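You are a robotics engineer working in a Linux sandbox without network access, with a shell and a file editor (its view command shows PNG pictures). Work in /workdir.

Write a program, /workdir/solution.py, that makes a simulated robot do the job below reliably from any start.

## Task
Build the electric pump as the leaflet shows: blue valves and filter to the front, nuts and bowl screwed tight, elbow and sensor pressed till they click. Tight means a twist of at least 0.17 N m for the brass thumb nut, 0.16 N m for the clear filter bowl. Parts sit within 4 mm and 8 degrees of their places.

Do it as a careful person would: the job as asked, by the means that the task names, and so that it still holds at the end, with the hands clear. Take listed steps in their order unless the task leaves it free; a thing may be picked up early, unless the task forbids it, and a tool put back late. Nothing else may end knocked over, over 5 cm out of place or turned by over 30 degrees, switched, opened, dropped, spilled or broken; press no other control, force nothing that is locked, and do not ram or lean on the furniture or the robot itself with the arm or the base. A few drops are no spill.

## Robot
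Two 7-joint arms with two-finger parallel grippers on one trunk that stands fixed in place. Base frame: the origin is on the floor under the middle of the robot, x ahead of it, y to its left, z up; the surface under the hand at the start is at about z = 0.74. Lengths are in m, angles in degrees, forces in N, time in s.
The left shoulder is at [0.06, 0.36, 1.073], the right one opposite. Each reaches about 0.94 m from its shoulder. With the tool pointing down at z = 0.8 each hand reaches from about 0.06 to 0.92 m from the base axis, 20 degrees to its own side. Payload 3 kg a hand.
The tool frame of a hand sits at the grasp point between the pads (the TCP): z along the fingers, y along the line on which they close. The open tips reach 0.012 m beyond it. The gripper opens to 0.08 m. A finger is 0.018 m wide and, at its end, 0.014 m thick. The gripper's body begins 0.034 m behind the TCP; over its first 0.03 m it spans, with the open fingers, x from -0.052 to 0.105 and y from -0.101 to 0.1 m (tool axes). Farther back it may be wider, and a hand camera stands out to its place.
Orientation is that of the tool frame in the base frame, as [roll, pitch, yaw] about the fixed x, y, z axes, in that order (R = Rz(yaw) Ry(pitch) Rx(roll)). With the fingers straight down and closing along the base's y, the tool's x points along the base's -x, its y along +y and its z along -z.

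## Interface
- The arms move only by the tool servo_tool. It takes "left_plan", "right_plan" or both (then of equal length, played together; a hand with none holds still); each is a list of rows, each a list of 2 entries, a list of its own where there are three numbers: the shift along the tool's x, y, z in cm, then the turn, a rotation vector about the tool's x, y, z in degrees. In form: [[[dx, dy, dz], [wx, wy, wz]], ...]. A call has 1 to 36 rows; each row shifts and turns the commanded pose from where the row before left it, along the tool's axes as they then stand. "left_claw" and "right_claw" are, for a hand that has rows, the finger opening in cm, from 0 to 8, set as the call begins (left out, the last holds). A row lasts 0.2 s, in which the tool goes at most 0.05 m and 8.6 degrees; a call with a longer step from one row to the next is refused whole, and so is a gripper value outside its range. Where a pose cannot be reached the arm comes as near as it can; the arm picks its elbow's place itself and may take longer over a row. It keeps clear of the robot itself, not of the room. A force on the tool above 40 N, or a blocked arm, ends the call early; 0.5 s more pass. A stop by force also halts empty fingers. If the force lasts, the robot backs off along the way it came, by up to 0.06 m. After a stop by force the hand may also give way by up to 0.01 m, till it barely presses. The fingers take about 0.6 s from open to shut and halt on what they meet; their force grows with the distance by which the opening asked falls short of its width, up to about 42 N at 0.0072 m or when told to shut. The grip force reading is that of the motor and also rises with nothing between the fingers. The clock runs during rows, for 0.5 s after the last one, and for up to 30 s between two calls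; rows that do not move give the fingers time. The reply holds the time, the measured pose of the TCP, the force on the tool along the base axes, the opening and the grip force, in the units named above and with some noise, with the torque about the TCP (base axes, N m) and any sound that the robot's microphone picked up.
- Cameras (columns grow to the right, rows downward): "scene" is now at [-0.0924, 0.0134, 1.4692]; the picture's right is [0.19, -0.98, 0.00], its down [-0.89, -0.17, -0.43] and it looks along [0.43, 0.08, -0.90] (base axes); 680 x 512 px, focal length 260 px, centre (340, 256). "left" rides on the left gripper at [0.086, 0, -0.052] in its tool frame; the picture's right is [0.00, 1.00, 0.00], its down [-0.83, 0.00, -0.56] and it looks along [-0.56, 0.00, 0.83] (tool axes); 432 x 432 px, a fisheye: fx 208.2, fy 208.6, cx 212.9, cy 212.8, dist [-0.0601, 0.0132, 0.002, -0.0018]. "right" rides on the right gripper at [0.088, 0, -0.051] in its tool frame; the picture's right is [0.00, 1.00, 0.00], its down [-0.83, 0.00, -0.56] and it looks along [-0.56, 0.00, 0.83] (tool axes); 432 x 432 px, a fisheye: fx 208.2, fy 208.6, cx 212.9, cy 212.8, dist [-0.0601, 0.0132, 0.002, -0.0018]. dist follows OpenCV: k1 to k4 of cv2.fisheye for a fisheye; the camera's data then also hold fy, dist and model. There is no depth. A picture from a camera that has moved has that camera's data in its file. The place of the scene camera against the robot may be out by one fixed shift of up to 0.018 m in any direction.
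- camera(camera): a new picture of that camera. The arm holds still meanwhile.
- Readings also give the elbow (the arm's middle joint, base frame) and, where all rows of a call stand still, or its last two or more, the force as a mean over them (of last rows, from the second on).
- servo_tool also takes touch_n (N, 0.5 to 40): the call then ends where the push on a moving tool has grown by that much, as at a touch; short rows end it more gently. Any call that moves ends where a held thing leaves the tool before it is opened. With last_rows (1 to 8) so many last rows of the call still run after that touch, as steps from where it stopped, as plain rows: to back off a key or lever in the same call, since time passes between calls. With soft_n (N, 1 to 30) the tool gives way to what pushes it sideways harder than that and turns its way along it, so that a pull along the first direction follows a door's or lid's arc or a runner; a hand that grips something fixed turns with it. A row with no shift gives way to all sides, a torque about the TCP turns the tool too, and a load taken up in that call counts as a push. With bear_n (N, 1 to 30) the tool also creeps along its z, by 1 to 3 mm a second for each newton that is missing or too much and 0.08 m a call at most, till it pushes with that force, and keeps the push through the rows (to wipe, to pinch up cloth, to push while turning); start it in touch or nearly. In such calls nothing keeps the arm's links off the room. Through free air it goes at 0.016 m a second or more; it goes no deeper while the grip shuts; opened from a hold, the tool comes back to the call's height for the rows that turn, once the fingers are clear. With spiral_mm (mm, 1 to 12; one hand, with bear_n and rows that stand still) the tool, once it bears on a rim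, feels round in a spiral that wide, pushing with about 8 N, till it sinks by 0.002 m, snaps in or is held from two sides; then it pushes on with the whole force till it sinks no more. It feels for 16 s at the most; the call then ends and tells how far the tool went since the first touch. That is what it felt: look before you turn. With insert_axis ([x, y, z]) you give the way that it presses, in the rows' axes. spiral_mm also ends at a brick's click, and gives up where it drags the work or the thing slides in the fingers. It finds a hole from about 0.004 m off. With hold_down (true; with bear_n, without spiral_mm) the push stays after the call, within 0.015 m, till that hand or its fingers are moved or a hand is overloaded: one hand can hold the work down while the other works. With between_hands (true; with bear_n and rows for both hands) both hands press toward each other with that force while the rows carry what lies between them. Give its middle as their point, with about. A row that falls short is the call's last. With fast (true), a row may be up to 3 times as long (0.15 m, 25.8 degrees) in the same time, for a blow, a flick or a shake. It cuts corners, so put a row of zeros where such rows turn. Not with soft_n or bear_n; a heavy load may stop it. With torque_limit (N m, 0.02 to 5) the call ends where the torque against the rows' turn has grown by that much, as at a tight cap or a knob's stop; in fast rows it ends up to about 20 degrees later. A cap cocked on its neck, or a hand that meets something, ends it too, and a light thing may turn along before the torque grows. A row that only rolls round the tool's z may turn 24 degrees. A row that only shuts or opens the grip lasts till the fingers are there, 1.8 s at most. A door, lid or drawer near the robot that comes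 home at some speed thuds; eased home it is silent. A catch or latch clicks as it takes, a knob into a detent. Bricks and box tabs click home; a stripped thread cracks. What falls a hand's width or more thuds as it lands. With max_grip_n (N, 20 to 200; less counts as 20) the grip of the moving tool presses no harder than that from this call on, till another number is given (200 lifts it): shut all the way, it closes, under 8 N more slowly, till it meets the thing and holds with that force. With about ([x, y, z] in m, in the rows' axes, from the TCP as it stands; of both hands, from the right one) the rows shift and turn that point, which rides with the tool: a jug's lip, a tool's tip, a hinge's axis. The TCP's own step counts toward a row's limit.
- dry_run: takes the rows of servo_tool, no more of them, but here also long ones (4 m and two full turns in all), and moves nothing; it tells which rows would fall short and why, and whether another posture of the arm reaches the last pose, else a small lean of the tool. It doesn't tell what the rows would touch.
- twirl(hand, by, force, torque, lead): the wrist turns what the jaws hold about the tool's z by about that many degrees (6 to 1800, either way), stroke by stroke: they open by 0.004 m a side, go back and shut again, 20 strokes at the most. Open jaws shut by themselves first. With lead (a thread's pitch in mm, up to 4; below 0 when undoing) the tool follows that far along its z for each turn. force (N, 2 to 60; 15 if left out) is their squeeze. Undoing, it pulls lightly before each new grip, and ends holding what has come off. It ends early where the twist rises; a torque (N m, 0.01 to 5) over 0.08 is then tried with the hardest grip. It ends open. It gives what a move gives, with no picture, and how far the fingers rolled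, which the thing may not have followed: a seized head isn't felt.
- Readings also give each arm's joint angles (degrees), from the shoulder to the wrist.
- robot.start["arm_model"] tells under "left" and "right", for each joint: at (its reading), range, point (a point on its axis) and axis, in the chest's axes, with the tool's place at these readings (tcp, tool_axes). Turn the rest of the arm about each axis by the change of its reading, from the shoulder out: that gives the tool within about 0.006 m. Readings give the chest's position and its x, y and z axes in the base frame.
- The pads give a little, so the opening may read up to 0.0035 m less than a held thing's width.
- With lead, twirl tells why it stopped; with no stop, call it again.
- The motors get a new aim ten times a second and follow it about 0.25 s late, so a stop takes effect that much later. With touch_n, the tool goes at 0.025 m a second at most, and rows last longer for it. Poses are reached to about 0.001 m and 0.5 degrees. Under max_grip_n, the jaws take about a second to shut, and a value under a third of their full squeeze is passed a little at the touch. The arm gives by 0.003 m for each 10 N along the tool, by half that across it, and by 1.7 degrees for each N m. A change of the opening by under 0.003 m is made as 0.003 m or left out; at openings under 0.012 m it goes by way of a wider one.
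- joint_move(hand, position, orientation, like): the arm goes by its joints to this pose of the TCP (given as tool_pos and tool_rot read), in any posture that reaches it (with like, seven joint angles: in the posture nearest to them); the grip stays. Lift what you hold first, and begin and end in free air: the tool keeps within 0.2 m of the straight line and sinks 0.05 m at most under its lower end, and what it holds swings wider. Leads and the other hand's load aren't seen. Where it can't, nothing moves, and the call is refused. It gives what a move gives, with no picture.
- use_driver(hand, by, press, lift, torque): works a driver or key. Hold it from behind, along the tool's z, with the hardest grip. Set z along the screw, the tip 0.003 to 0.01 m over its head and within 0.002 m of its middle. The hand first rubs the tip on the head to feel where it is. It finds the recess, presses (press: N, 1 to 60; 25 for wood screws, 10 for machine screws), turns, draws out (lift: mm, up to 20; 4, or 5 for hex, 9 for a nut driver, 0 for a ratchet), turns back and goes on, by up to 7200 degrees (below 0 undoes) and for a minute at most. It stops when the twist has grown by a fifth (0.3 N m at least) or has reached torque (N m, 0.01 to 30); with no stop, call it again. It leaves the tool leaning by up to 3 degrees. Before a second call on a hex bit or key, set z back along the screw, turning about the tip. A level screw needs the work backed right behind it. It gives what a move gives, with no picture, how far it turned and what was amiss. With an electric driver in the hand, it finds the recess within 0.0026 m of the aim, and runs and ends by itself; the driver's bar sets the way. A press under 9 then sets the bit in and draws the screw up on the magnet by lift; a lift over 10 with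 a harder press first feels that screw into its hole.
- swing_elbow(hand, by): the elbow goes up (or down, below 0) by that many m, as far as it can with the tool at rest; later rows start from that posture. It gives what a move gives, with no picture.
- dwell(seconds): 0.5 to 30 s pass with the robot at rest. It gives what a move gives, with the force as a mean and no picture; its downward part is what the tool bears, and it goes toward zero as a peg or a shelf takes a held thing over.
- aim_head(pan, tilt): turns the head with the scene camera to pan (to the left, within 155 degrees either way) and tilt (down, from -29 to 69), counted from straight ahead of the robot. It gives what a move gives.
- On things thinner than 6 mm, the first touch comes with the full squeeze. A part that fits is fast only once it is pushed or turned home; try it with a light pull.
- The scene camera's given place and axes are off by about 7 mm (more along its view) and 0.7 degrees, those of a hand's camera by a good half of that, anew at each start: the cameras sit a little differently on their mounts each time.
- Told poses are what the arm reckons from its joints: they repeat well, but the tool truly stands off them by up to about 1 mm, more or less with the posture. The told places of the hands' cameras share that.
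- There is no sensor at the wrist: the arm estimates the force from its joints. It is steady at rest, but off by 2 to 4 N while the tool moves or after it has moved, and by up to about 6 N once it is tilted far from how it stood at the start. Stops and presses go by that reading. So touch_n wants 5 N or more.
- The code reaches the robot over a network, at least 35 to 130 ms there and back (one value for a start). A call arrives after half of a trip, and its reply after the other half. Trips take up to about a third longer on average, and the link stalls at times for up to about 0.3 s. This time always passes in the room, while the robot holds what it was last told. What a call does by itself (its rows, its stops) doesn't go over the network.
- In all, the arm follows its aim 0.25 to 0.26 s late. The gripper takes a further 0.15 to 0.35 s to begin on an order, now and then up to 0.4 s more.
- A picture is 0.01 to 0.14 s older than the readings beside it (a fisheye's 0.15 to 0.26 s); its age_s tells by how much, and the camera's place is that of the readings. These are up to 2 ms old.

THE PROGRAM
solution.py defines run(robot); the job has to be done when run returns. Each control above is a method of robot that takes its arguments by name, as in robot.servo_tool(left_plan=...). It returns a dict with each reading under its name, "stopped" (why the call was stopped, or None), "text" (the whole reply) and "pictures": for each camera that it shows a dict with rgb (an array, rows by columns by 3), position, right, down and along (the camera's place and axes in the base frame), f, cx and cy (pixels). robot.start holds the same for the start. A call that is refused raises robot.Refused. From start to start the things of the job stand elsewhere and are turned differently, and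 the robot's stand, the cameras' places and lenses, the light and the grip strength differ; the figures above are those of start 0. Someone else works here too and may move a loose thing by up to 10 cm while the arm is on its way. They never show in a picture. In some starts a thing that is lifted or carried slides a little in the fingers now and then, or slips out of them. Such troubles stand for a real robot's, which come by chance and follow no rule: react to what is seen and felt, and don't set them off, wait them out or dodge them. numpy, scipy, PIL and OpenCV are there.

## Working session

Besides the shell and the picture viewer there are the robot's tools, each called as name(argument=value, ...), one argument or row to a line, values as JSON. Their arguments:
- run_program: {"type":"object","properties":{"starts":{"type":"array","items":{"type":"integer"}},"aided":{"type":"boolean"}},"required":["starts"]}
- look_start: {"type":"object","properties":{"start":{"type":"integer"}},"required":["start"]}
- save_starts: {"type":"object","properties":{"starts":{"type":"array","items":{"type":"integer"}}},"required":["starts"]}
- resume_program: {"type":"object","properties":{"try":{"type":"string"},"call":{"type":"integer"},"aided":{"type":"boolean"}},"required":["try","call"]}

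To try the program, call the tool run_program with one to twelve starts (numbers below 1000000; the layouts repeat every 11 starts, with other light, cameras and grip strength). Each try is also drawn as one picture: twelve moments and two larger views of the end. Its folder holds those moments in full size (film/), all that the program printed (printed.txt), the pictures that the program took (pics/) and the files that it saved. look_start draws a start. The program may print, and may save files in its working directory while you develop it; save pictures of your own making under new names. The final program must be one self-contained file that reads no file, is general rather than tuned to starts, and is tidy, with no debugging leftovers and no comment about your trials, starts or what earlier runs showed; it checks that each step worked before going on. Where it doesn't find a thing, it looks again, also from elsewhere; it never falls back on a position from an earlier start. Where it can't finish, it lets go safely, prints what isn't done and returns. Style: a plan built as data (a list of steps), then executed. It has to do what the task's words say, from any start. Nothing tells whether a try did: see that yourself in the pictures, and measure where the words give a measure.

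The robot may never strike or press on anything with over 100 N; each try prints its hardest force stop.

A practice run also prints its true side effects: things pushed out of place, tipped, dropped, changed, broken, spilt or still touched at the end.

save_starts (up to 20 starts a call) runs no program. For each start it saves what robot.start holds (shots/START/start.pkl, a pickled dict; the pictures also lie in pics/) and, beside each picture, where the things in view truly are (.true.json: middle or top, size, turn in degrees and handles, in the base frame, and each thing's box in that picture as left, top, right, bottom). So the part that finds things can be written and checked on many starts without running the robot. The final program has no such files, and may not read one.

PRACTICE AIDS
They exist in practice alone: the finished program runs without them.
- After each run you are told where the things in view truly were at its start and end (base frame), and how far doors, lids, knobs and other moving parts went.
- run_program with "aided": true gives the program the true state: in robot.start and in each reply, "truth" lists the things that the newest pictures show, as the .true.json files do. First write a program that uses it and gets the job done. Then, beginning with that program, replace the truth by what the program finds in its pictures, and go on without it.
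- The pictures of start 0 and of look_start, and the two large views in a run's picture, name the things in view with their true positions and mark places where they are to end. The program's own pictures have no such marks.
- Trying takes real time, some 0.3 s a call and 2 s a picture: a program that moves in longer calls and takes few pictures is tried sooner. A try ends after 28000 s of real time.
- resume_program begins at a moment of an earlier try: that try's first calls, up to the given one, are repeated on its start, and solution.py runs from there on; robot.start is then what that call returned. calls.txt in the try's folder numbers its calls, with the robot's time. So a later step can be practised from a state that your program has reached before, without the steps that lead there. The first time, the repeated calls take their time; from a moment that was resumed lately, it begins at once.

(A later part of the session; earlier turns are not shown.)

```bash
cd /workdir; cat src/a_geometry.py src/b_models.py
```

```text
"""Builds the electric pump of the leaflet.

Lengths are in mm and angles in degrees; a pose is a 4 x 4 matrix in the base frame unless
its name says otherwise.  Every part is described by a few solids.  The same description is
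used to find the part in pictures, to choose a grasp and to keep the hands clear of it.
"""
import functools
import itertools
from dataclasses import dataclass, field

import cv2
import numpy as np
from scipy.spatial.transform import Rotation


# ---------------------------------------------------------------- poses

X, Y, Z = np.eye(3)
DOWN = np.diag([-1.0, 1.0, -1.0, 1.0])


class Trouble(Exception):
    """Something did not go as it should."""


def unit(v):
    return v / np.maximum(np.linalg.norm(v, axis=-1, keepdims=True), 1e-9)


def shift(*v):
    m = np.eye(4)
    m[:3, 3] = np.ravel(v)
    return m


def turn(axis, angle=1.0):
    m = np.eye(4)
    m[:3, :3] = cv2.Rodrigues(np.radians(np.asarray(axis, float) * angle))[0]
    return m


def inverse(m):
    return np.linalg.inv(m)


def apply(m, points):
    return np.asarray(points) @ m[:3, :3].T + m[:3, 3]


def rotvec(m):
    return Rotation.from_matrix(m[:3, :3]).as_rotvec(degrees=True)


def angle_between(a, b):
    return np.degrees(np.arctan2(np.linalg.norm(np.cross(a, b), axis=-1), (a * b).sum(-1)))


def heading(v):
    return np.degrees(np.arctan2(v[1], v[0]))


def rotation_of(m):
    out = m.copy()
    out[:3, 3] = 0
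    return out


def swing(a, b):
    """The shortest rotation that takes direction a to direction b."""
    axis = np.cross(a, b)
    return turn(unit(axis) if np.linalg.norm(axis) > 1e-6 else X, angle_between(a, b))


def nudge(pose, x, pivot):
    """The pose shifted by x[:3] and turned by x[3:] about the pivot."""
    return shift(pivot + x[:3]) @ turn(x[3:]) @ shift(-pivot) @ pose


def distance(a, b):
    return float(np.linalg.norm(a[:3, 3] - b[:3, 3]))


# ---------------------------------------------------------------- shapes

def spaced(length, step):
    n = max(1, round(length / step))
    return (np.arange(n) + 0.5) / n


class Solid:
    """A convex prism along the z of its frame.

    It keeps its planes, samples of its edges (point, direction, the two faces' normals,
    crease) and samples of its skin (point, normal).  Without height it is a painted patch
    or the mouth of a hole on the face of another solid.
    """

    def __init__(self, outline, z0, z1, paint, frame=None, step=2.0, lines="bts"):
        self.paint, self.patch = paint, z0 == z1
        frame = np.eye(4) if frame is None else frame
        low, high = (np.c_[outline, np.full(len(outline), z)] for z in (z0, z1))
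        sides = np.roll(low, -1, 0) - low
        normals = unit(np.cross(sides, Z))
        planes = np.c_[np.vstack([normals, Z, -Z]), np.r_[(normals * low).sum(1), z1, -z0]]
        edges, skin = [np.zeros((0, 13))], [np.zeros((0, 6))]

        def add(target, points, *rest):
            target.append(np.c_[points, np.tile(np.hstack(rest), (len(points), 1))])

        levels = np.outer(spaced(z1 - z0, step), Z * (z1 - z0))
        for i, (side, normal) in enumerate(zip(sides, normals)):
            along = np.outer(spaced(np.linalg.norm(side), step), side)
            if "t" in lines:
                add(edges, high[i] + along, unit(side), Z if self.patch else normal, Z, 1)
            if self.patch:
                continue
            if "b" in lines:
                add(edges, low[i] + along, unit(side), normal, -Z, 1)
            if "s" in lines:
                add(edges, low[i] + levels, Z, normals[i - 1], normal, normal @ normals[i - 1] < 0.8)
            add(skin, (low[i] + along[:, None] + levels).reshape(-1, 3), normal)
        span = np.ptp(outline, axis=0)
        grid = np.stack(np.meshgrid(*(spaced(s, step) * s for s in span)), -1).reshape(-1, 2) + outline.min(0)
        grid = grid[(grid @ planes[:-2, :2].T < planes[:-2, 3]).all(1)]
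        if not self.patch:
            add(skin, np.c_[grid, np.full(len(grid), z1)], Z)
            add(skin, np.c_[grid, np.full(len(grid), z0)], -Z)
        r = frame[:3, :3].T
        edges, skin = np.vstack(edges), np.vstack(skin)
        self.edges = np.c_[apply(frame, edges[:, :3]), edges[:, 3:6] @ r, edges[:, 6:9] @ r,
                           edges[:, 9:12] @ r, edges[:, 12]]
        self.skin = np.c_[apply(frame, skin[:, :3]), skin[:, 3:] @ r]
        self.corners = apply(frame, np.vstack([low, high]))
        self.normals = planes[:, :3] @ r
        self.offsets = planes[:, 3] + self.normals @ frame[:3, 3]
        self.centre = (self.corners.min(0) + self.corners.max(0)) / 2
        self.radius = np.linalg.norm(self.corners - self.centre, axis=1).max()

    def gap(self, points):
        """How far the points lie outside the solid; below zero inside."""
        return (points @ self.normals.T - self.offsets).max(-1)

    def crosses(self, points, rays):
        """Which of the rays that leave the points pass through the solid."""
        to_centre = self.centre - points
        near = np.flatnonzero((to_centre ** 2).sum(1) - np.maximum((to_centre * rays).sum(1), 0) ** 2
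                              < self.radius ** 2)
        hit = np.zeros(len(points), bool)
        if len(near):
            rate = rays[near] @ self.normals.T + 1e-9
            t = (self.offsets - 0.05 - points[near] @ self.normals.T) / rate
            hit[near] = np.where(rate > 0, t, 1e9).min(1) - np.where(rate < 0, t, 0).max(1, initial=0) > 0.4
        return hit


def cylinder(radius, z0, z1, paint, at=(0, 0), **more):
    n = int(np.clip(radius * 2.5, 16, 40))
    a = spaced(n, 1) * 2 * np.pi
    return Solid(np.c_[np.cos(a), np.sin(a)] * radius + at, z0, z1, paint, **more)


def block(length, width, z0, z1, paint, at=(0, 0), corner=0, **more):
    outline = []
    for k, signs in enumerate([(1, 1), (-1, 1), (-1, -1), (1, -1)]):
        for a in np.radians(90 * k + (np.linspace(0, 90, 5) if corner else np.zeros(1))):
            outline.append(signs * (np.array([length, width]) / 2 - corner) + corner * np.array([np.cos(a), np.sin(a)]))
    return Solid(np.array(outline) + at, z0, z1, paint, **more)


def disc(radius, z, paint=None, at=(0, 0), under=False):
    """A round patch facing up, or down if under; without paint, a hole."""
    frame = shift(*at, z) @ turn(X, 180 * under)
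    return cylinder(radius, 0, 0, paint, frame=frame)


def bore(radius, z0, z1, at=(0, 0)):
    return [disc(radius, z0, at=at, under=True), disc(radius, z1, at=at)]


class Shape:
    """Solids and patches that move as one."""

    def __init__(self, *pieces):
        self.pieces = pieces
        self.solids = [s for s in pieces if not s.patch]
        self.edges = np.vstack([s.edges for s in pieces])
        skin = np.vstack([s.skin for s in self.solids])
        paint = np.concatenate([np.full(len(s.skin), s.paint, object) for s in self.solids])
        outside = np.all([s.gap(skin[:, :3] + 0.2 * skin[:, 3:]) > 0 for s in self.solids], axis=0)
        for s in pieces:
            if s.patch:
                paint[s.gap(skin[:, :3]) < 0.05] = s.paint
        self.corners = np.vstack([s.corners for s in self.solids])
        self.low, self.high = self.corners.min(0), self.corners.max(0)
        painted = np.flatnonzero(outside & np.array([p in PAINTS for p in paint]))
        painted = np.random.default_rng(0).permutation(painted)[:500]
        self.skin = skin[painted]
        self.paint = np.array([list(PAINTS).index(p) for p in paint[painted]], int)
        self.centre = (self.low + self.high) / 2
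        self.radius = np.linalg.norm(self.corners - self.centre, axis=1).max()

    def hides(self, points, eye):
        rays = unit(eye - points)
        hit = np.zeros(len(points), bool)
        for solid in self.solids:
            hit |= solid.crosses(points, rays)
        return hit

    def edges_seen(self, eye):
        e = self.edges
        ray = eye - e[:, :3]
        first, second = (e[:, 6:9] * ray).sum(1) > 0, (e[:, 9:12] * ray).sum(1) > 0
        e = e[(first ^ second) | (first & second & (e[:, 12] > 0))]
        return e[~self.hides(e[:, :3], eye)]

    def skin_seen(self, eye):
        facing = (unit(eye - self.skin[:, :3]) * self.skin[:, 3:]).sum(1)
        keep = np.flatnonzero(facing > 0.15)
        keep = keep[~self.hides(self.skin[keep, :3], eye)]
        return self.skin[keep, :3], self.paint[keep], facing[keep]

    def meets(self, points):
        points = points[((points > self.low) & (points < self.high)).all(1)]
        return len(points) > 0 and any(s.gap(points).min() < 0 for s in self.solids)


# ---------------------------------------------------------------- the kit

PAINTS = {k: None for k in "wood mat brass orange steel grey black cream white clear blue red green board motor gauze".split()}

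STUDS = [(-42, 0), (42, 0)]
SIDEWAYS = turn(Y, 90)


@dataclass(frozen=True)
class Hold:
    """Where the pads may close on a part: a stretch of its z, seen along the closing line."""
    width: float
    z: tuple
    at: tuple = (0, 0)
    closing: tuple = None
    length: float = 0
    cost: float = 0


@dataclass(frozen=True, eq=False)
class Kind:
    """A kind of part.  Its z points up as it sits in the pump, with the foot at zero."""
    name: str
    shape: Shape
    paints: tuple
    holds: tuple
    rests: tuple
    turns: int = 0
    two_faced: bool = False


def slab(height, paint):
    return [block(104, 56, 0, height, paint, corner=6, step=3)] + [d for at in STUDS for d in bore(3.3, 0, height, at)]


def tilts(*angles):
    return tuple((a, 0) for a in angles)


def valve(paint):
    shape = Shape(cylinder(3.4, 0, 6.4, paint, step=1.2), cylinder(7.6, 6.4, 8.4, paint, step=1.2),
                  cylinder(6.2, 8.4, 16.6, paint, step=1.2))
    return Kind(paint + " valve", shape, (paint,), (Hold(12.4, (8.4, 16.6)),), tilts(0, 101, 180, 57))


HUB = Kind("hub", Shape(cylinder(13.2, 0, 2.8, "brass"), cylinder(10.4, 2.8, 16.5, "brass"), *bore(4.4, 0, 16.5)),
           ("brass",), (Hold(20.8, (3, 16.5)),), tilts(0, 180, 101))
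BEARING = Kind("bearing", Shape(cylinder(17.5, 0, 10.8, "steel", step=1.5),
                                *[disc(r, z, paint, under=z == 0) for z in (0, 10.8)
                                  for r, paint in ((15.4, "red"), (13.3, "steel"), (11, None))]),
               ("red", "steel"), (Hold(35, (0, 10.8)),), tilts(0, 90), two_faced=True)
HOUSING = Kind("housing", Shape(*slab(19.7, "grey"), *bore(19.7, 0, 19.7)),
               ("grey",), (Hold(56, (0, 19.7), closing=(90,), length=90),), tilts(0, 90), 2, True)
DIAPHRAGM = Kind("diaphragm", Shape(*slab(4.8, "black"), *bore(8.4, 0, 4.8, (-16, 0)), *bore(8.4, 0, 4.8, (16, 0))),
                 ("black",), (Hold(56, (0, 4.8), closing=(90,), length=90),), tilts(0), 2, True)
PISTON = Kind("piston", Shape(cylinder(7.6, 0, 5, "orange"), cylinder(11.9, 5, 14.6, "orange")),
              ("orange",), (Hold(24, (5, 14.6)),), tilts(0, 180, 90, 49))
PLATE = Kind("valve plate", Shape(*slab(17.8, "cream"),
                                  *[disc(r, 17.8, paint, (x, y)) for x in (-16, 16)
                                    for y, ring in ((-12, "blue"), (12, "red")) for r, paint in ((9, ring), (3.5, None))],
                                  *[disc(13, 0, at=(x, 0), under=True) for x in (-16, 16)]),
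             ("cream",), (Hold(56, (0, 17.8), closing=(90,), length=90),), tilts(0, 180, 90, -90), 1)
BLUE_VALVE, RED_VALVE = valve("blue"), valve("red")
BARB = shift(0, -48, 10) @ inverse(SIDEWAYS)
HEAD = Kind("pump head", Shape(*slab(19.8, "black"), cylinder(11, 19.8, 26.8, "black"), disc(6.3, 26.8),
                               cylinder(14, 0, 27.4, "black", (0, 41)), disc(13.9, 27.4, "red", (0, 41)),
                               disc(9.3, 27.4, None, (0, 41)),
                               cylinder(21.3, 0, 23, "black", (0, -48)), cylinder(17.2, 23, 31.3, "black", (0, -48)),
                               disc(13.3, 31.3, at=(0, -48)),
                               cylinder(7, 21.5, 26, "blue", frame=BARB), cylinder(5, 26, 41.5, "black", frame=BARB)),
            ("black",), (Hold(56, (0, 19.8), (36, 0), (90,), 20), Hold(22, (20, 26.8), cost=4)), tilts(0, 177), 1)
NUT = Kind("thumb nut", Shape(cylinder(7.3, 0, 5, "brass"), cylinder(12.5, 5, 14.6, "brass"), *bore(3.2, 0, 14.6)),
           ("brass",), (Hold(25, (5, 14.6)),), tilts(0, 180, 90, 44))
FILTER = Kind("filter", Shape(cylinder(12.8, 0, 35.8, "gauze"),
                              *[disc(r, z, paint, under=z == 0) for z in (0, 35.8)
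                                for r, paint in ((12.75, "white"), (10.4, None))]),
              ("white", "gauze"), (Hold(25, (16, 35.8)), Hold(25, (8, 28), cost=1)), tilts(0, 90), two_faced=True)
BOWL = Kind("bowl", Shape(cylinder(21.3, 0, 8, "gauze"), cylinder(21.5, 8, 35.3, "clear", lines="ts"), disc(18, 0, under=True)),
            ("clear",), (Hold(43, (16, 35.3)), Hold(43, (9, 27), cost=1)), tilts(0, 180, 90))
SPOUT = shift(0, 0, 30.5) @ SIDEWAYS
ELBOW = Kind("elbow", Shape(cylinder(7.5, 0, 14, "white"), cylinder(11.1, 14, 38.8, "white"),
                            cylinder(7, 12, 16, "red", frame=SPOUT), cylinder(5.5, 16, 32, "white", frame=SPOUT)),
             ("white",), (Hold(22.2, (14, 38.8), closing=(90, 75, 105)), Hold(43, (26, 35), (10.5, 0), (0,), cost=2),
                          Hold(22.2, (14, 23), closing=(0,), cost=3)), ((0, 0), (180, 0), (90, 10), (-90, 10)), 1)
SENSOR = Kind("sensor", Shape(cylinder(5.7, 0, 7.5, "brass"), cylinder(12.9, 7.5, 26, "green"),
                              *[block(5, 0.8, 26, 32.5, "brass", (0, y), lines="ts") for y in (-5, 5)]),
              ("green",), (Hold(26, (7.5, 26), closing=tuple(range(0, 180, 30))),),
              ((0, 0), (90, 0), (90, 45), (90, 90), (90, 135), (150, 0)), 2)


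# ---------------------------------------------------------------- the work place

# The motor stand.  Its frame is the pump's: origin on the motor plate, x to the right, y to the back.
STAND = Shape(block(103, 55.5, -4, 0, "steel", step=3), cylinder(3.8, 0, 14, "steel", lines="s"),
              *[cylinder(2.8, 0, 79.5, "steel", at, lines="s") for at in STUDS],
              cylinder(30, -80, -4, "motor", step=4, lines="bs"), block(140, 84, -100, -80, "board", step=4),
              *[disc(4, -80, "steel", (x, y)) for x in (-60, 60) for y in (-32, 32)])
STAND_HEIGHT = 101
MAT_SIZE = (270, 310)
MAT_HEIGHT = 8
MAT = Shape(block(*MAT_SIZE, 0, MAT_HEIGHT, "mat", step=8, lines="t"))


def finger_pads(opening):
    return Shape(*[block(16.6, 8.15, -7, 8.3, "black", (0, side * (opening / 2 + 4)), step=1.2) for side in (1, -1)])
```

```bash
cd /workdir; cat src/c_vision.py src/d_room.py
```

```text
# ---------------------------------------------------------------- pictures

class Picture:
    """One picture, with its lens, the place of its camera and what hides part of it."""

    def __init__(self, data):
        self.rgb = np.asarray(data["rgb"])
        self.focal = np.array([data["f"], data.get("fy", data["f"])], float)
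        self.middle = np.array([data["cx"], data["cy"]], float)
        self.dist = np.r_[1, data["dist"]][::-1] if data.get("model") == "fisheye" else None
        self.told = shift(np.array(data["position"]) * 1000)
        self.told[:3, :3] = Rotation.from_matrix(np.array([data["right"], data["down"], data["along"]]).T).as_matrix()
        self.camera = self.told
        self.screens = []
        self.tones = cv2.GaussianBlur(np.sqrt(self.rgb.astype(np.float32) / 255), (0, 0), 0.6)
        self._lines = None

    def pixels(self, q):
        """Where points given in the camera's frame appear."""
        if self.dist is None:
            return q[..., :2] / np.maximum(q[..., 2:], 1e-6) * self.focal + self.middle
        r = np.hypot(q[..., 0], q[..., 1]) + 1e-9
        t = np.minimum(np.arctan2(r, q[..., 2]), 1.4)
        return q[..., :2] * (t * np.polyval(self.dist, t * t) / r)[..., None] * self.focal + self.middle

    def project(self, points):
        return self.pixels(apply(inverse(self.camera), points))

    def rays(self, uv):
        xy = (np.asarray(uv, float) - self.middle) / self.focal
        if self.dist is None:
            return unit(np.concatenate([xy, np.ones_like(xy[..., :1])], -1)) @ self.camera[:3, :3].T
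        d = t = np.linalg.norm(xy, axis=-1, keepdims=True) + 1e-9
        for _ in range(6):
            t = d / np.polyval(self.dist, np.minimum(t * t, 2))
        return np.concatenate([xy * np.sin(t) / d, np.cos(t)], -1) @ self.camera[:3, :3].T

    def on_level(self, uv, z):
        ray, eye = self.rays(uv), self.camera[:3, 3]
        return eye + ray * (z - eye[2]) / np.minimum(ray[..., 2:], -1e-3)

    def inside(self, uv):
        size = np.array(self.rgb.shape[1::-1])
        if self.dist is not None:
            return np.linalg.norm(uv - size / 2, axis=-1) < size[0] / 2 - 10
        return ((uv > 3) & (uv < size - 4)).all(-1)

    def free(self, q, screens=()):
        """Which points, given in the camera's frame, lie in the picture and are not hidden."""
        clear = self.inside(self.pixels(q))
        for shape, pose in list(self.screens) + [(s, inverse(self.camera) @ p) for s, p in screens]:
            back = inverse(pose)
            clear &= ~shape.hides(apply(back, q), back[:3, 3])
        return clear

    def outline(self, shape, pose, screens=()):
        """The edges seen of a shape that has this pose in the camera's frame: points, pixels, normals."""
        edges = shape.edges_seen(inverse(pose)[:3, 3])
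        edges = edges[self.free(apply(pose, edges[:, :3]), screens)]
        uv = self.pixels(apply(pose, edges[:, :3]))
        along = unit(self.pixels(apply(pose, edges[:, :3] + 0.1 * edges[:, 3:6])) - uv)
        return edges[:, :3], uv, along[:, ::-1] * (-1, 1)

    def nearest_edges(self, uv, normals, reach):
        """For each pixel the offset to the best edge along its normal, and how clear that edge is."""
        steps = np.arange(-reach - 1, reach + 1.01, 0.5)
        profile = 0
        for side in (-1, 0, 1):
            at = (uv + side * normals[:, ::-1] * (-1, 1))[:, None] + steps[:, None] * normals[:, None]
            profile = profile + cv2.remap(self.tones, at.astype(np.float32), None, cv2.INTER_CUBIC) / 3
        slope = np.linalg.norm(profile[:, 2:] - profile[:, :-2], axis=2)
        before, here, after = slope[:, :-2], slope[:, 1:-1], slope[:, 2:]
        peak = (here >= before) & (here >= after)
        merit = peak * np.minimum(here, 0.08) * np.exp(-0.5 * (steps[2:-2] / (0.8 * reach)) ** 2)
        best = np.arange(len(uv)), merit.argmax(1)
        a, b, c = before[best], here[best], after[best]
        weight = peak[best] * np.clip((b - 0.008) / 0.03, 0, 1)
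        offset = steps[2:-2][best[1]] + 0.25 * (a - c) / np.minimum(a - 2 * b + c, -1e-6)
        return np.where(weight > 0, offset, 0), weight

    @property
    def lines(self):
        """For eight directions, how clearly an edge faces that way at each pixel."""
        if self._lines is None:
            tones = cv2.GaussianBlur(self.tones, (0, 0), 0.6)
            gx, gy = (cv2.Sobel(tones, cv2.CV_32F, *d, scale=0.125) for d in ((1, 0), (0, 1)))
            xx, xy, yy = (gx * gx).sum(2), (gx * gy).sum(2), (gy * gy).sum(2)
            total = xx + yy + 1e-9
            strength = total / (total + 0.012 ** 2)
            maps = []
            for a in np.arange(8) * np.pi / 8:
                share = (xx * np.cos(a) ** 2 + xy * np.sin(2 * a) + yy * np.sin(a) ** 2) / total
                maps.append((strength * share ** 4).astype(np.float32))
            self._lines = np.array(maps)
        return self._lines

    def lookup(self, maps, layers, uv):
        u = np.clip(np.rint(uv[..., 0]).astype(int), 0, maps.shape[2] - 1)
        v = np.clip(np.rint(uv[..., 1]).astype(int), 0, maps.shape[1] - 1)
        return maps[layers, v, u]

    def line_match(self, uv, normals):
        layers = np.rint(np.arctan2(normals[:, 1], normals[:, 0]) / (np.pi / 8)).astype(int) % 8
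        return self.lookup(self.lines, layers, uv)


def fit_edges(sightings, spread, reaches):
    """Finds the parameters that lay model edges on picture edges.

    sightings(x) lists (picture, shape, pose in the camera's frame, screens); spread holds
    how far each parameter is expected to go from zero.  Returns the parameters, the share
    of the edges that were met and the parameters' uncertainty.
    """
    spread = np.maximum(np.asarray(spread, float), 1e-4)
    x, free = np.zeros(len(spread)), np.flatnonzero(spread > 1e-3)
    share, doubt = 0.0, spread.copy()
    for reach in reaches:
        now = sightings(x)
        moved = [sightings(x + 0.02 * np.eye(len(x))[i]) for i in free]
        errors, weights, slopes = [], [], []
        for k, (picture, shape, pose, screens) in enumerate(now):
            points, uv, normals = picture.outline(shape, pose, screens)
            if len(points) < 5:
                continue
            offset, weight = picture.nearest_edges(uv, normals, reach)
            errors.append(offset)
            weights.append(weight)
            slopes.append(np.array([((picture.pixels(apply(m[k][2], points)) - uv) * normals).sum(1) / 0.02
                                    for m in moved]).T)
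        if not errors:
            break
        errors, weights, slopes = np.concatenate(errors), np.concatenate(weights), np.vstack(slopes)
        step, prior = np.zeros(len(free)), spread[free] ** -2.0
        for _ in range(8):
            left = errors - slopes @ step
            w = 0.5 * weights / (1 + (left / (0.3 * reach)) ** 2)
            normal = slopes.T @ (slopes * w[:, None]) + np.diag(prior)
            step = np.linalg.solve(normal, slopes.T @ (w * errors) - prior * x[free])
        x[free] += step
        share = float(np.mean(weights * (np.abs(left) < 1)))
        doubt[free] = np.sqrt(np.diag(np.linalg.inv(normal)))
    return x, share, doubt


def refine(pictures, shape, pose, spread, reaches=(3, 2, 1.5), screens=()):
    """The pose after fitting it to the pictures, and the share of edges met."""
    pivot = apply(pose, shape.centre)
    backs = [inverse(p.camera) for p in pictures]

    def sightings(x):
        moved = nudge(pose, x, pivot)
        return [(p, shape, back @ moved, screens) for p, back in zip(pictures, backs)]

    x, share, _ = fit_edges(sightings, spread, reaches)
    return nudge(pose, x, pivot), share


# ---------------------------------------------------------------- room for the hands

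def loft(step, *sections):
    """Points on the skin of a body that runs through rectangles (z, x0, x1, y0, y1)."""
    def through(a, b):
        return np.linspace(a, b, int(np.ceil((b - a) / step)) + 1)

    sections, points = np.array(sections, float), []
    levels = through(sections[0, 0], sections[-1, 0])
    for z in levels:
        x0, x1, y0, y1 = (np.interp(z, sections[:, 0], column) for column in sections.T[1:])
        points += [(x, y, z) for x in through(x0, x1) for y in through(y0, y1)
                   if z in levels[[0, -1]] or x in (x0, x1) or y in (y0, y1)]
    return np.array(points)


FINGER_TIP, PAD_MIDDLE, PAD_HALF, WIDEST = 12.2, 3, 8.5, 80
FINGER = loft(3, (-34, -10.5, 10.5, 6, 25), (-21, -10, 10, 4, 24.5), (-5, -9, 9, 0, 14.3), (FINGER_TIP, -9, 9, 0, 14))
PALM = np.vstack([loft(5, (-100, -32, 32, -104, 104), (-80, -32, 32, -104, 104), (-72, -25, 25, -104, 104),
                       (-61, -19, 19, -102, 102), (-38, -18, 18, -101, 101), (-34, -16, 16, -100, 100)),
                  loft(5, (-88, -53, -22, -17.5, 17.5), (-44.5, -53, -22, -17.5, 17.5)),
                  loft(5, (-105, 32, 110, -18, 18), (-78, 32, 110, -18, 18), (-71, 66, 108, -18, 18),
                       (-57, 78, 107, -18, 18), (-50, 88, 106, -18, 18))])
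BALL = unit(loft(0.4, (-1, -1, 1, -1, 1), (0, -1, 1, -1, 1)))


def fingers(opening):
    return np.vstack([(FINGER + (0, opening / 2, 0)) * (1, side, 1) for side in (1, -1)])


def hand(*openings):
    return np.vstack([PALM] + [fingers(min(opening, WIDEST)) for opening in openings])


def outposts(opening):
    """A few outer points of the hand, for a quick first test."""
    tips = [(x, side * (opening / 2 + y), z) for x in (-9, 9) for y in (0, 14) for z in (-6, FINGER_TIP) for side in (1, -1)]
    palm = [(x, y, z) for x, z in ((-16, -34), (16, -34), (-19, -61), (19, -61)) for y in range(-100, 101, 40)]
    return np.array(tips + palm + [(x, y, z) for x, z in ((-53, -44.5), (-42, -44.5), (106, -50)) for y in (-17, 17)], float)


def leaflet(left, right, foot):
    """A leaflet that leans back against the wall, as steps (x0, x1, y0, y1, height over the table)."""
    return [(left, right, foot + 5 * k, 260, 8.7 * (k + 1)) for k in range(32)]


# What stands fast round the motor stand, in the pump's frame: leaflets, walls and the other kit.
FURNITURE = (leaflet(-498, -61, 52) + leaflet(418, 700, 44)
             + [(-620, 700, 238, 260, 2000), (-620, -595, -260, 260, 2000), (560, 700, -200, 260, 130)])


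class Terrain:
    """A height map of the bench.  What is clear of it stays clear on the way straight up."""

    CORNER, SIZE = np.array([-620, -260]), np.array([1320, 520])
    MARGINS = (1, 2, 3, 5, 8, 14)

    def __init__(self, pump, things):
        self.frame = shift(*-self.CORNER, pump[2, 3]) @ inverse(pump)
        table = pump[2, 3] - STAND_HEIGHT
        tops = [(table + h, np.array([(x0, y0), (x1, y0), (x1, y1), (x0, y1)]) - self.CORNER)
                for x0, x1, y0, y1, h in FURNITURE]
        for shape, pose in things:
            for solid in shape.solids:
                corners = apply(self.frame @ pose, solid.corners)
                tops.append((corners[:, 2].max(), corners[:, :2]))
        heights = np.full(self.SIZE[::-1], table, np.float32)
        for top, outline in sorted(tops, key=lambda t: t[0]):
            cv2.fillConvexPoly(heights, cv2.convexHull(np.rint(outline * 16).astype(np.int32)), float(top), shift=4)
        self.maps = {0: heights}
        for margin in range(1, self.MARGINS[-1] + 1):
            heights = cv2.dilate(heights, cv2.getStructuringElement(cv2.MORPH_CROSS if margin % 2 else cv2.MORPH_RECT, (3, 3)))
            if margin in self.MARGINS:
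                self.maps[margin] = heights

    def over(self, points, margin):
        """How high points in the map's frame are above all that lies within the margin of them."""
        cell = np.clip(points[..., :2] + 0.5, 0, self.SIZE - 1).astype(int)
        return points[..., 2] - self.maps[margin][cell[..., 1], cell[..., 0]]

    def room(self, points, pose=np.eye(4)):
        """The widest margin that all the points keep."""
        points = apply(self.frame @ pose, points)
        for margin in self.MARGINS[::-1]:
            points = points[self.over(points, margin) < margin]
            if not len(points):
                return margin
        return 0

    def may_fit(self, points, poses):
        poses = (self.frame @ poses).astype(np.float32)
        points = points.astype(np.float32) @ poses[:, :3, :3].transpose(0, 2, 1) + poses[:, None, :3, 3]
        return self.over(points, 1).min(1) >= 1
```

```bash
cd /workdir; cat src/e_arm.py src/f_grasp.py
```

```text
# ---------------------------------------------------------------- arms

UPPER_ARM, FOREARM, FOREARM_CRANK, WRIST_OFFSET, HAND_LENGTH = 326.6, 392.8, 12.1, 88, 207
ROW_SHIFT, ROW_TURN, ROWS_PER_CALL = 45, 8, 36
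STILL = [[0, 0, 0], [0, 0, 0]]


def row_between(a, b):
    step = inverse(a) @ b
    return [(step[:3, 3] / 10).tolist(), rotvec(step).tolist()]


class Arm:
    """One arm: its readings, its reach and its moves."""

    def __init__(self, robot, name):
        self.robot, self.name = robot, name
        model = robot.start["arm_model"][name]
        self.shoulder = (np.array(model["point"][0]) + robot.start["chest position"]) * 1000
        sense = -np.sign(np.dot(model["axis"][6], model["tool_axes"][2]))
        self.twist_range = sorted(sense * np.array(model["range"][6]))
        self.read(robot.start)

    def read(self, reply):
        self.reply = reply
        self.tool = shift(np.array(reply[self.name + "_tool_pos"]) * 1000)
        self.tool[:3, :3] = Rotation.from_euler("xyz", reply[self.name + "_tool_rot"], degrees=True).as_matrix()
        self.opening = reply[self.name + "_width"] * 1000
        self.force = np.array(reply[self.name + "_wrist_force"])
        self.joints = reply[self.name + "_joint angles"]
        return reply

    def posture(self, tools):
        """For tool poses: the slack left to the joints, the wrist, the elbow and the last joint's angle."""
        x, z = tools[..., :3, 0], tools[..., :3, 2]
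        flange = tools[..., :3, 3] - HAND_LENGTH * z
        forearm = unit(flange - self.shoulder)
        for _ in range(6):
            outward = unit(forearm - z * (forearm * z).sum(-1, keepdims=True))
            wrist = flange - WRIST_OFFSET * outward
            span = np.linalg.norm(wrist - self.shoulder, axis=-1, keepdims=True)
            line = (wrist - self.shoulder) / span
            up = unit(Z - line * line[..., 2:])
            slope = np.arccos(np.clip((FOREARM ** 2 + span ** 2 - UPPER_ARM ** 2) / (2 * FOREARM * span), -1, 1))
            forearm = line * np.cos(slope + np.radians(FOREARM_CRANK)) - up * np.sin(slope + np.radians(FOREARM_CRANK))
        elbow = wrist - FOREARM * (line * np.cos(slope) - up * np.sin(slope))
        low, high = self.twist_range
        middle = (low + high) / 2
        twist = np.degrees(np.arctan2((np.cross(outward, x) * z).sum(-1), -(outward * x).sum(-1)))
        twist = (twist - middle + 180) % 360 - 180 + middle
        bend = angle_between(forearm, z)
        roll = angle_between(np.cross(forearm, z), np.cross(line, -up))
        slack = np.min([UPPER_ARM + FOREARM - 4 - span[..., 0], span[..., 0] - 260, bend - 10, 165 - bend,
                        120 - roll, twist - low - 6, high - 6 - twist], axis=0)
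        return slack, wrist, elbow, twist

    def links(self, tool):
        """Points on the underside of the wrist and the forearm."""
        _, wrist, elbow, _ = self.posture(tool)
        spine = np.vstack([apply(tool, np.outer((-140, -175, -210), Z)), np.linspace(wrist, elbow, 10)])
        return (spine[:, None] + 62 * BALL).reshape(-1, 3)

    def between(self, a, b, step=ROW_SHIFT, swerve=ROW_TURN):
        """The poses on the way from a to b, turning the way that the last joint allows."""
        leans = [swing(-Z, p[:3, 2]) for p in (a, b)]
        spins = [heading(-(inverse(lean) @ p)[:3, 0]) for lean, p in zip(leans, (a, b))]
        bearings = [heading(p[:3, 3] - self.shoulder) for p in (a, b)]
        wanted = np.diff(self.posture(np.array([a, b]))[3] + bearings)[0]
        spin = (spins[1] - spins[0] - wanted + 180) % 360 - 180 + wanted
        first, last = rotvec(leans[0]), rotvec(leans[1])
        n = int(max(distance(a, b) / step, (abs(spin) + np.linalg.norm(last - first)) / swerve)) + 1
        return [shift(a[:3, 3] + t * (b[:3, 3] - a[:3, 3])) @ turn(first + t * (last - first))
                @ turn(Z, spins[0] + t * spin) @ DOWN for t in np.arange(1, n + 1) / n]

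    def servo(self, rows, opening=None, **options):
        options[self.name + "_plan"] = rows
        if opening is not None:
            options[self.name + "_claw"] = float(np.clip(opening, 0, 80)) / 10
        return self.read(self.robot.servo_tool(**options))

    def follow(self, poses, **options):
        """Moves through the poses; tells why it stopped, or None."""
        for i in range(0, len(poses), ROWS_PER_CALL):
            way = [self.tool] + list(poses[i:i + ROWS_PER_CALL])
            stopped = self.servo([row_between(a, b) for a, b in zip(way, way[1:])], **options)["stopped"]
            if stopped:
                return stopped
        return None

    def move(self, goal, step=ROW_SHIFT, **options):
        return self.follow(self.between(self.tool, goal, step), **options)

    def route(self, goal, terrain, points):
        """A way up, across and down to the goal that keeps the points (tool frame) clear; None if there is none."""
        def clear(poses, margin):
            return all(terrain.room(points, p) >= margin and terrain.room(self.links(p)) >= 8 for p in poses)

        def column(pose):
            poses = np.array([shift(0, 0, lift) @ pose for lift in range(0, 300, 15)])
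            return poses[np.minimum.accumulate(self.posture(poses)[0]) > floor]

        start = self.tool
        floor = min(0, self.posture(start)[0], self.posture(goal)[0]) - 2
        toward = unit(((start + goal)[:3, 3] / 2 - self.shoulder) * (1, 1, 0))
        for margin in (14, 8, 5, 2):
            ends = [[p for p in column(pose) if clear([p], margin)] for pose in (start, goal)]
            if not all(ends):
                continue
            for detour, level in itertools.product((False, True), np.arange(780, 1150, 25)):
                stops = [min(poses, key=lambda p: abs(p[2, 3] - level)) for poses in ends]
                if detour:
                    middle = self.between(*stops, 15)
                    spin = turn(Z, heading(-middle[len(middle) // 2][:3, 0]))
                    stops.insert(1, shift(*(self.shoulder + 540 * toward)[:2], level) @ spin @ DOWN)
                pairs = list(zip(stops, stops[1:]))
                legs = [self.between(start, stops[0], 25), *(self.between(a, b) for a, b in pairs),
                        self.between(stops[-1], goal, 25)]
                if (self.posture(np.vstack(legs))[0].min() > floor and clear(np.vstack(legs[1:-1]), margin)
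                        and all(clear(self.between(a, b, margin + 2, margin / 3), margin) for a, b in pairs)):
                    return [pose for leg in legs for pose in leg + leg[-1:] * (len(leg) > 1)]
        return None


# ---------------------------------------------------------------- choosing a grasp

@dataclass(frozen=True)
class Grips:
    """The ways to hold a kind of part: tool poses in the part's frame, widths and costs."""
    poses: np.ndarray
    widths: np.ndarray
    costs: np.ndarray


@functools.cache
def grips_of(kind):
    poses, widths, costs = [], [], []
    for hold in kind.holds:
        low, high = hold.z
        line = np.linspace(low, high, 25)
        spots = np.array([(x, 0, z) for z in line for x in np.linspace(-0.5, 0.5, 31 if hold.length else 1) * hold.length])
        heights = np.linspace(low - 4, high + 4, min(11, int(high - low + 8) // 2 + 1))
        asides = (0, -10, 10, -20, 20) if hold.length > 50 else (0, -3, 3, -6, 6)
        closings = [c + half for c in hold.closing for half in (0, 180)] if hold.closing else [90]
        for closing in closings:
            frame = shift(*hold.at, 0) @ turn(Z, closing - 90)
            near = np.vstack([fingers(hold.width + 0.6), PALM[::5]])
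            for height, aside, tilt in itertools.product(heights, asides, range(-180, 180, 10)):
                pad = shift(aside, 0, height) @ turn(Y, tilt) @ DOWN
                touched = spots[np.abs(apply(inverse(pad), spots)).max(1) < PAD_HALF]
                overlap = np.ptp(touched[:, 2]) if len(touched) else 0
                pose = frame @ pad @ shift(0, 0, -PAD_MIDDLE)
                if overlap >= min(4.5, high - low - 0.5) and not kind.shape.meets(apply(pose, near)):
                    poses.append(pose)
                    widths.append(hold.width)
                    costs.append(hold.cost + 0.35 * max(0, min(high - low, 11) - overlap) + 2 * abs(aside) / asides[-1]
                                 + 0.05 * abs(height - (low + high) / 2) + 0.01 * abs(closing - closings[0]) % 1.8)
    return Grips(np.array(poses), np.array(widths), np.array(costs))


def likenesses(kind, pose):
    """The poses that look the same as this one."""
    if kind.turns:
        spins = np.arange(kind.turns) * 360 / kind.turns
    else:
        spins = heading(pose[2, :2]) + np.arange(0, 360, 10)
    same = [pose @ turn(Z, spin) for spin in spins]
    if kind.two_faced:
        same += [p @ shift(kind.shape.centre) @ turn(X, 180) @ shift(-kind.shape.centre) for p in same]
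    return np.array(same)


class Station:
    """What it costs an arm to have a part in its fingers at one place, for every grip.

    A quick estimate is made for all grips at once; the room for the whole hand is only
    measured for those that come into question.
    """

    def __init__(self, arm, kind, poses, extra, terrain, lift, steepest, gap):
        self.arm, self.terrain, self.gap, self.grips = arm, terrain, gap, grips_of(kind)
        self.poses, self.known = poses, {}
        self.costs = np.full((len(self.grips.costs), len(poses)), np.inf)
        downward = -(poses[:, 2, :3] @ self.grips.poses[:, :3, 2].T).T
        slant = np.abs(poses[:, 2, :3] @ self.grips.poses[:, :3, 1].T).T
        for width in np.unique(self.grips.widths):
            g, p = np.nonzero((downward >= np.cos(np.radians(steepest + 0.5))) & (slant < 0.25)
                              & (self.grips.widths == width)[:, None])
            tools = poses[p] @ self.grips.poses[g]
            keep = terrain.may_fit(outposts(width + gap), tools)
            g, p, tools = g[keep], p[keep], tools[keep]
            slack = np.min([arm.posture(shift(0, 0, up) @ tools)[0] for up in (0, lift / 2, lift)], axis=0)
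            lean = np.degrees(np.arccos(np.minimum(downward[g, p], 1)))
            cost = extra[p] + lean / 30 + (lean / 35) ** 2 + 10 * slant[g, p] + 0.1 * np.maximum(0, 15 - slack)
            self.costs[g, p] = np.where(slack > 0, cost, np.inf)

    def best(self, grip):
        """The cost and the part's pose for the best use of a grip."""
        if grip not in self.known:
            best = np.inf, None
            width = self.grips.widths[grip]
            points = hand(width, width + self.gap)
            for p in np.argsort(self.costs[grip]):
                if self.costs[grip, p] >= best[0]:
                    break
                tool = self.poses[p] @ self.grips.poses[grip]
                room = min(self.terrain.room(points, tool), self.terrain.room(PALM, tool) - 1)
                if room > 0 and self.terrain.room(self.arm.links(tool)) >= 8:
                    cost = self.costs[grip, p] + 2.5 / room + 4 / self.terrain.room(PALM, tool)
                    best = min(best, (cost, self.poses[p]), key=lambda b: b[0])
            self.known[grip] = best
        return self.known[grip]


@dataclass
class Transfer:
    """One arm takes a part that has the pose start and lets go of it at the pose end."""
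    cost: float
    arm: Arm
    grip: np.ndarray
    width: float
    start: np.ndarray
    end: np.ndarray


def link(source, target):
    """The best transfer between two stations of one arm, or None."""
    grips, best = source.grips, None
    bounds = grips.costs + source.costs.min(1) + target.costs.min(1) + 1
    for grip in np.argsort(bounds):
        limit = best.cost if best else np.inf
        if bounds[grip] >= limit:
            break
        taking, start = source.best(grip)
        if grips.costs[grip] + taking + target.costs[grip].min() < limit:
            leaving, end = target.best(grip)
            cost = grips.costs[grip] + taking + leaving
            if cost < limit:
                best = Transfer(cost, source.arm, grips.poses[grip], grips.widths[grip], start, end)
    return best
```

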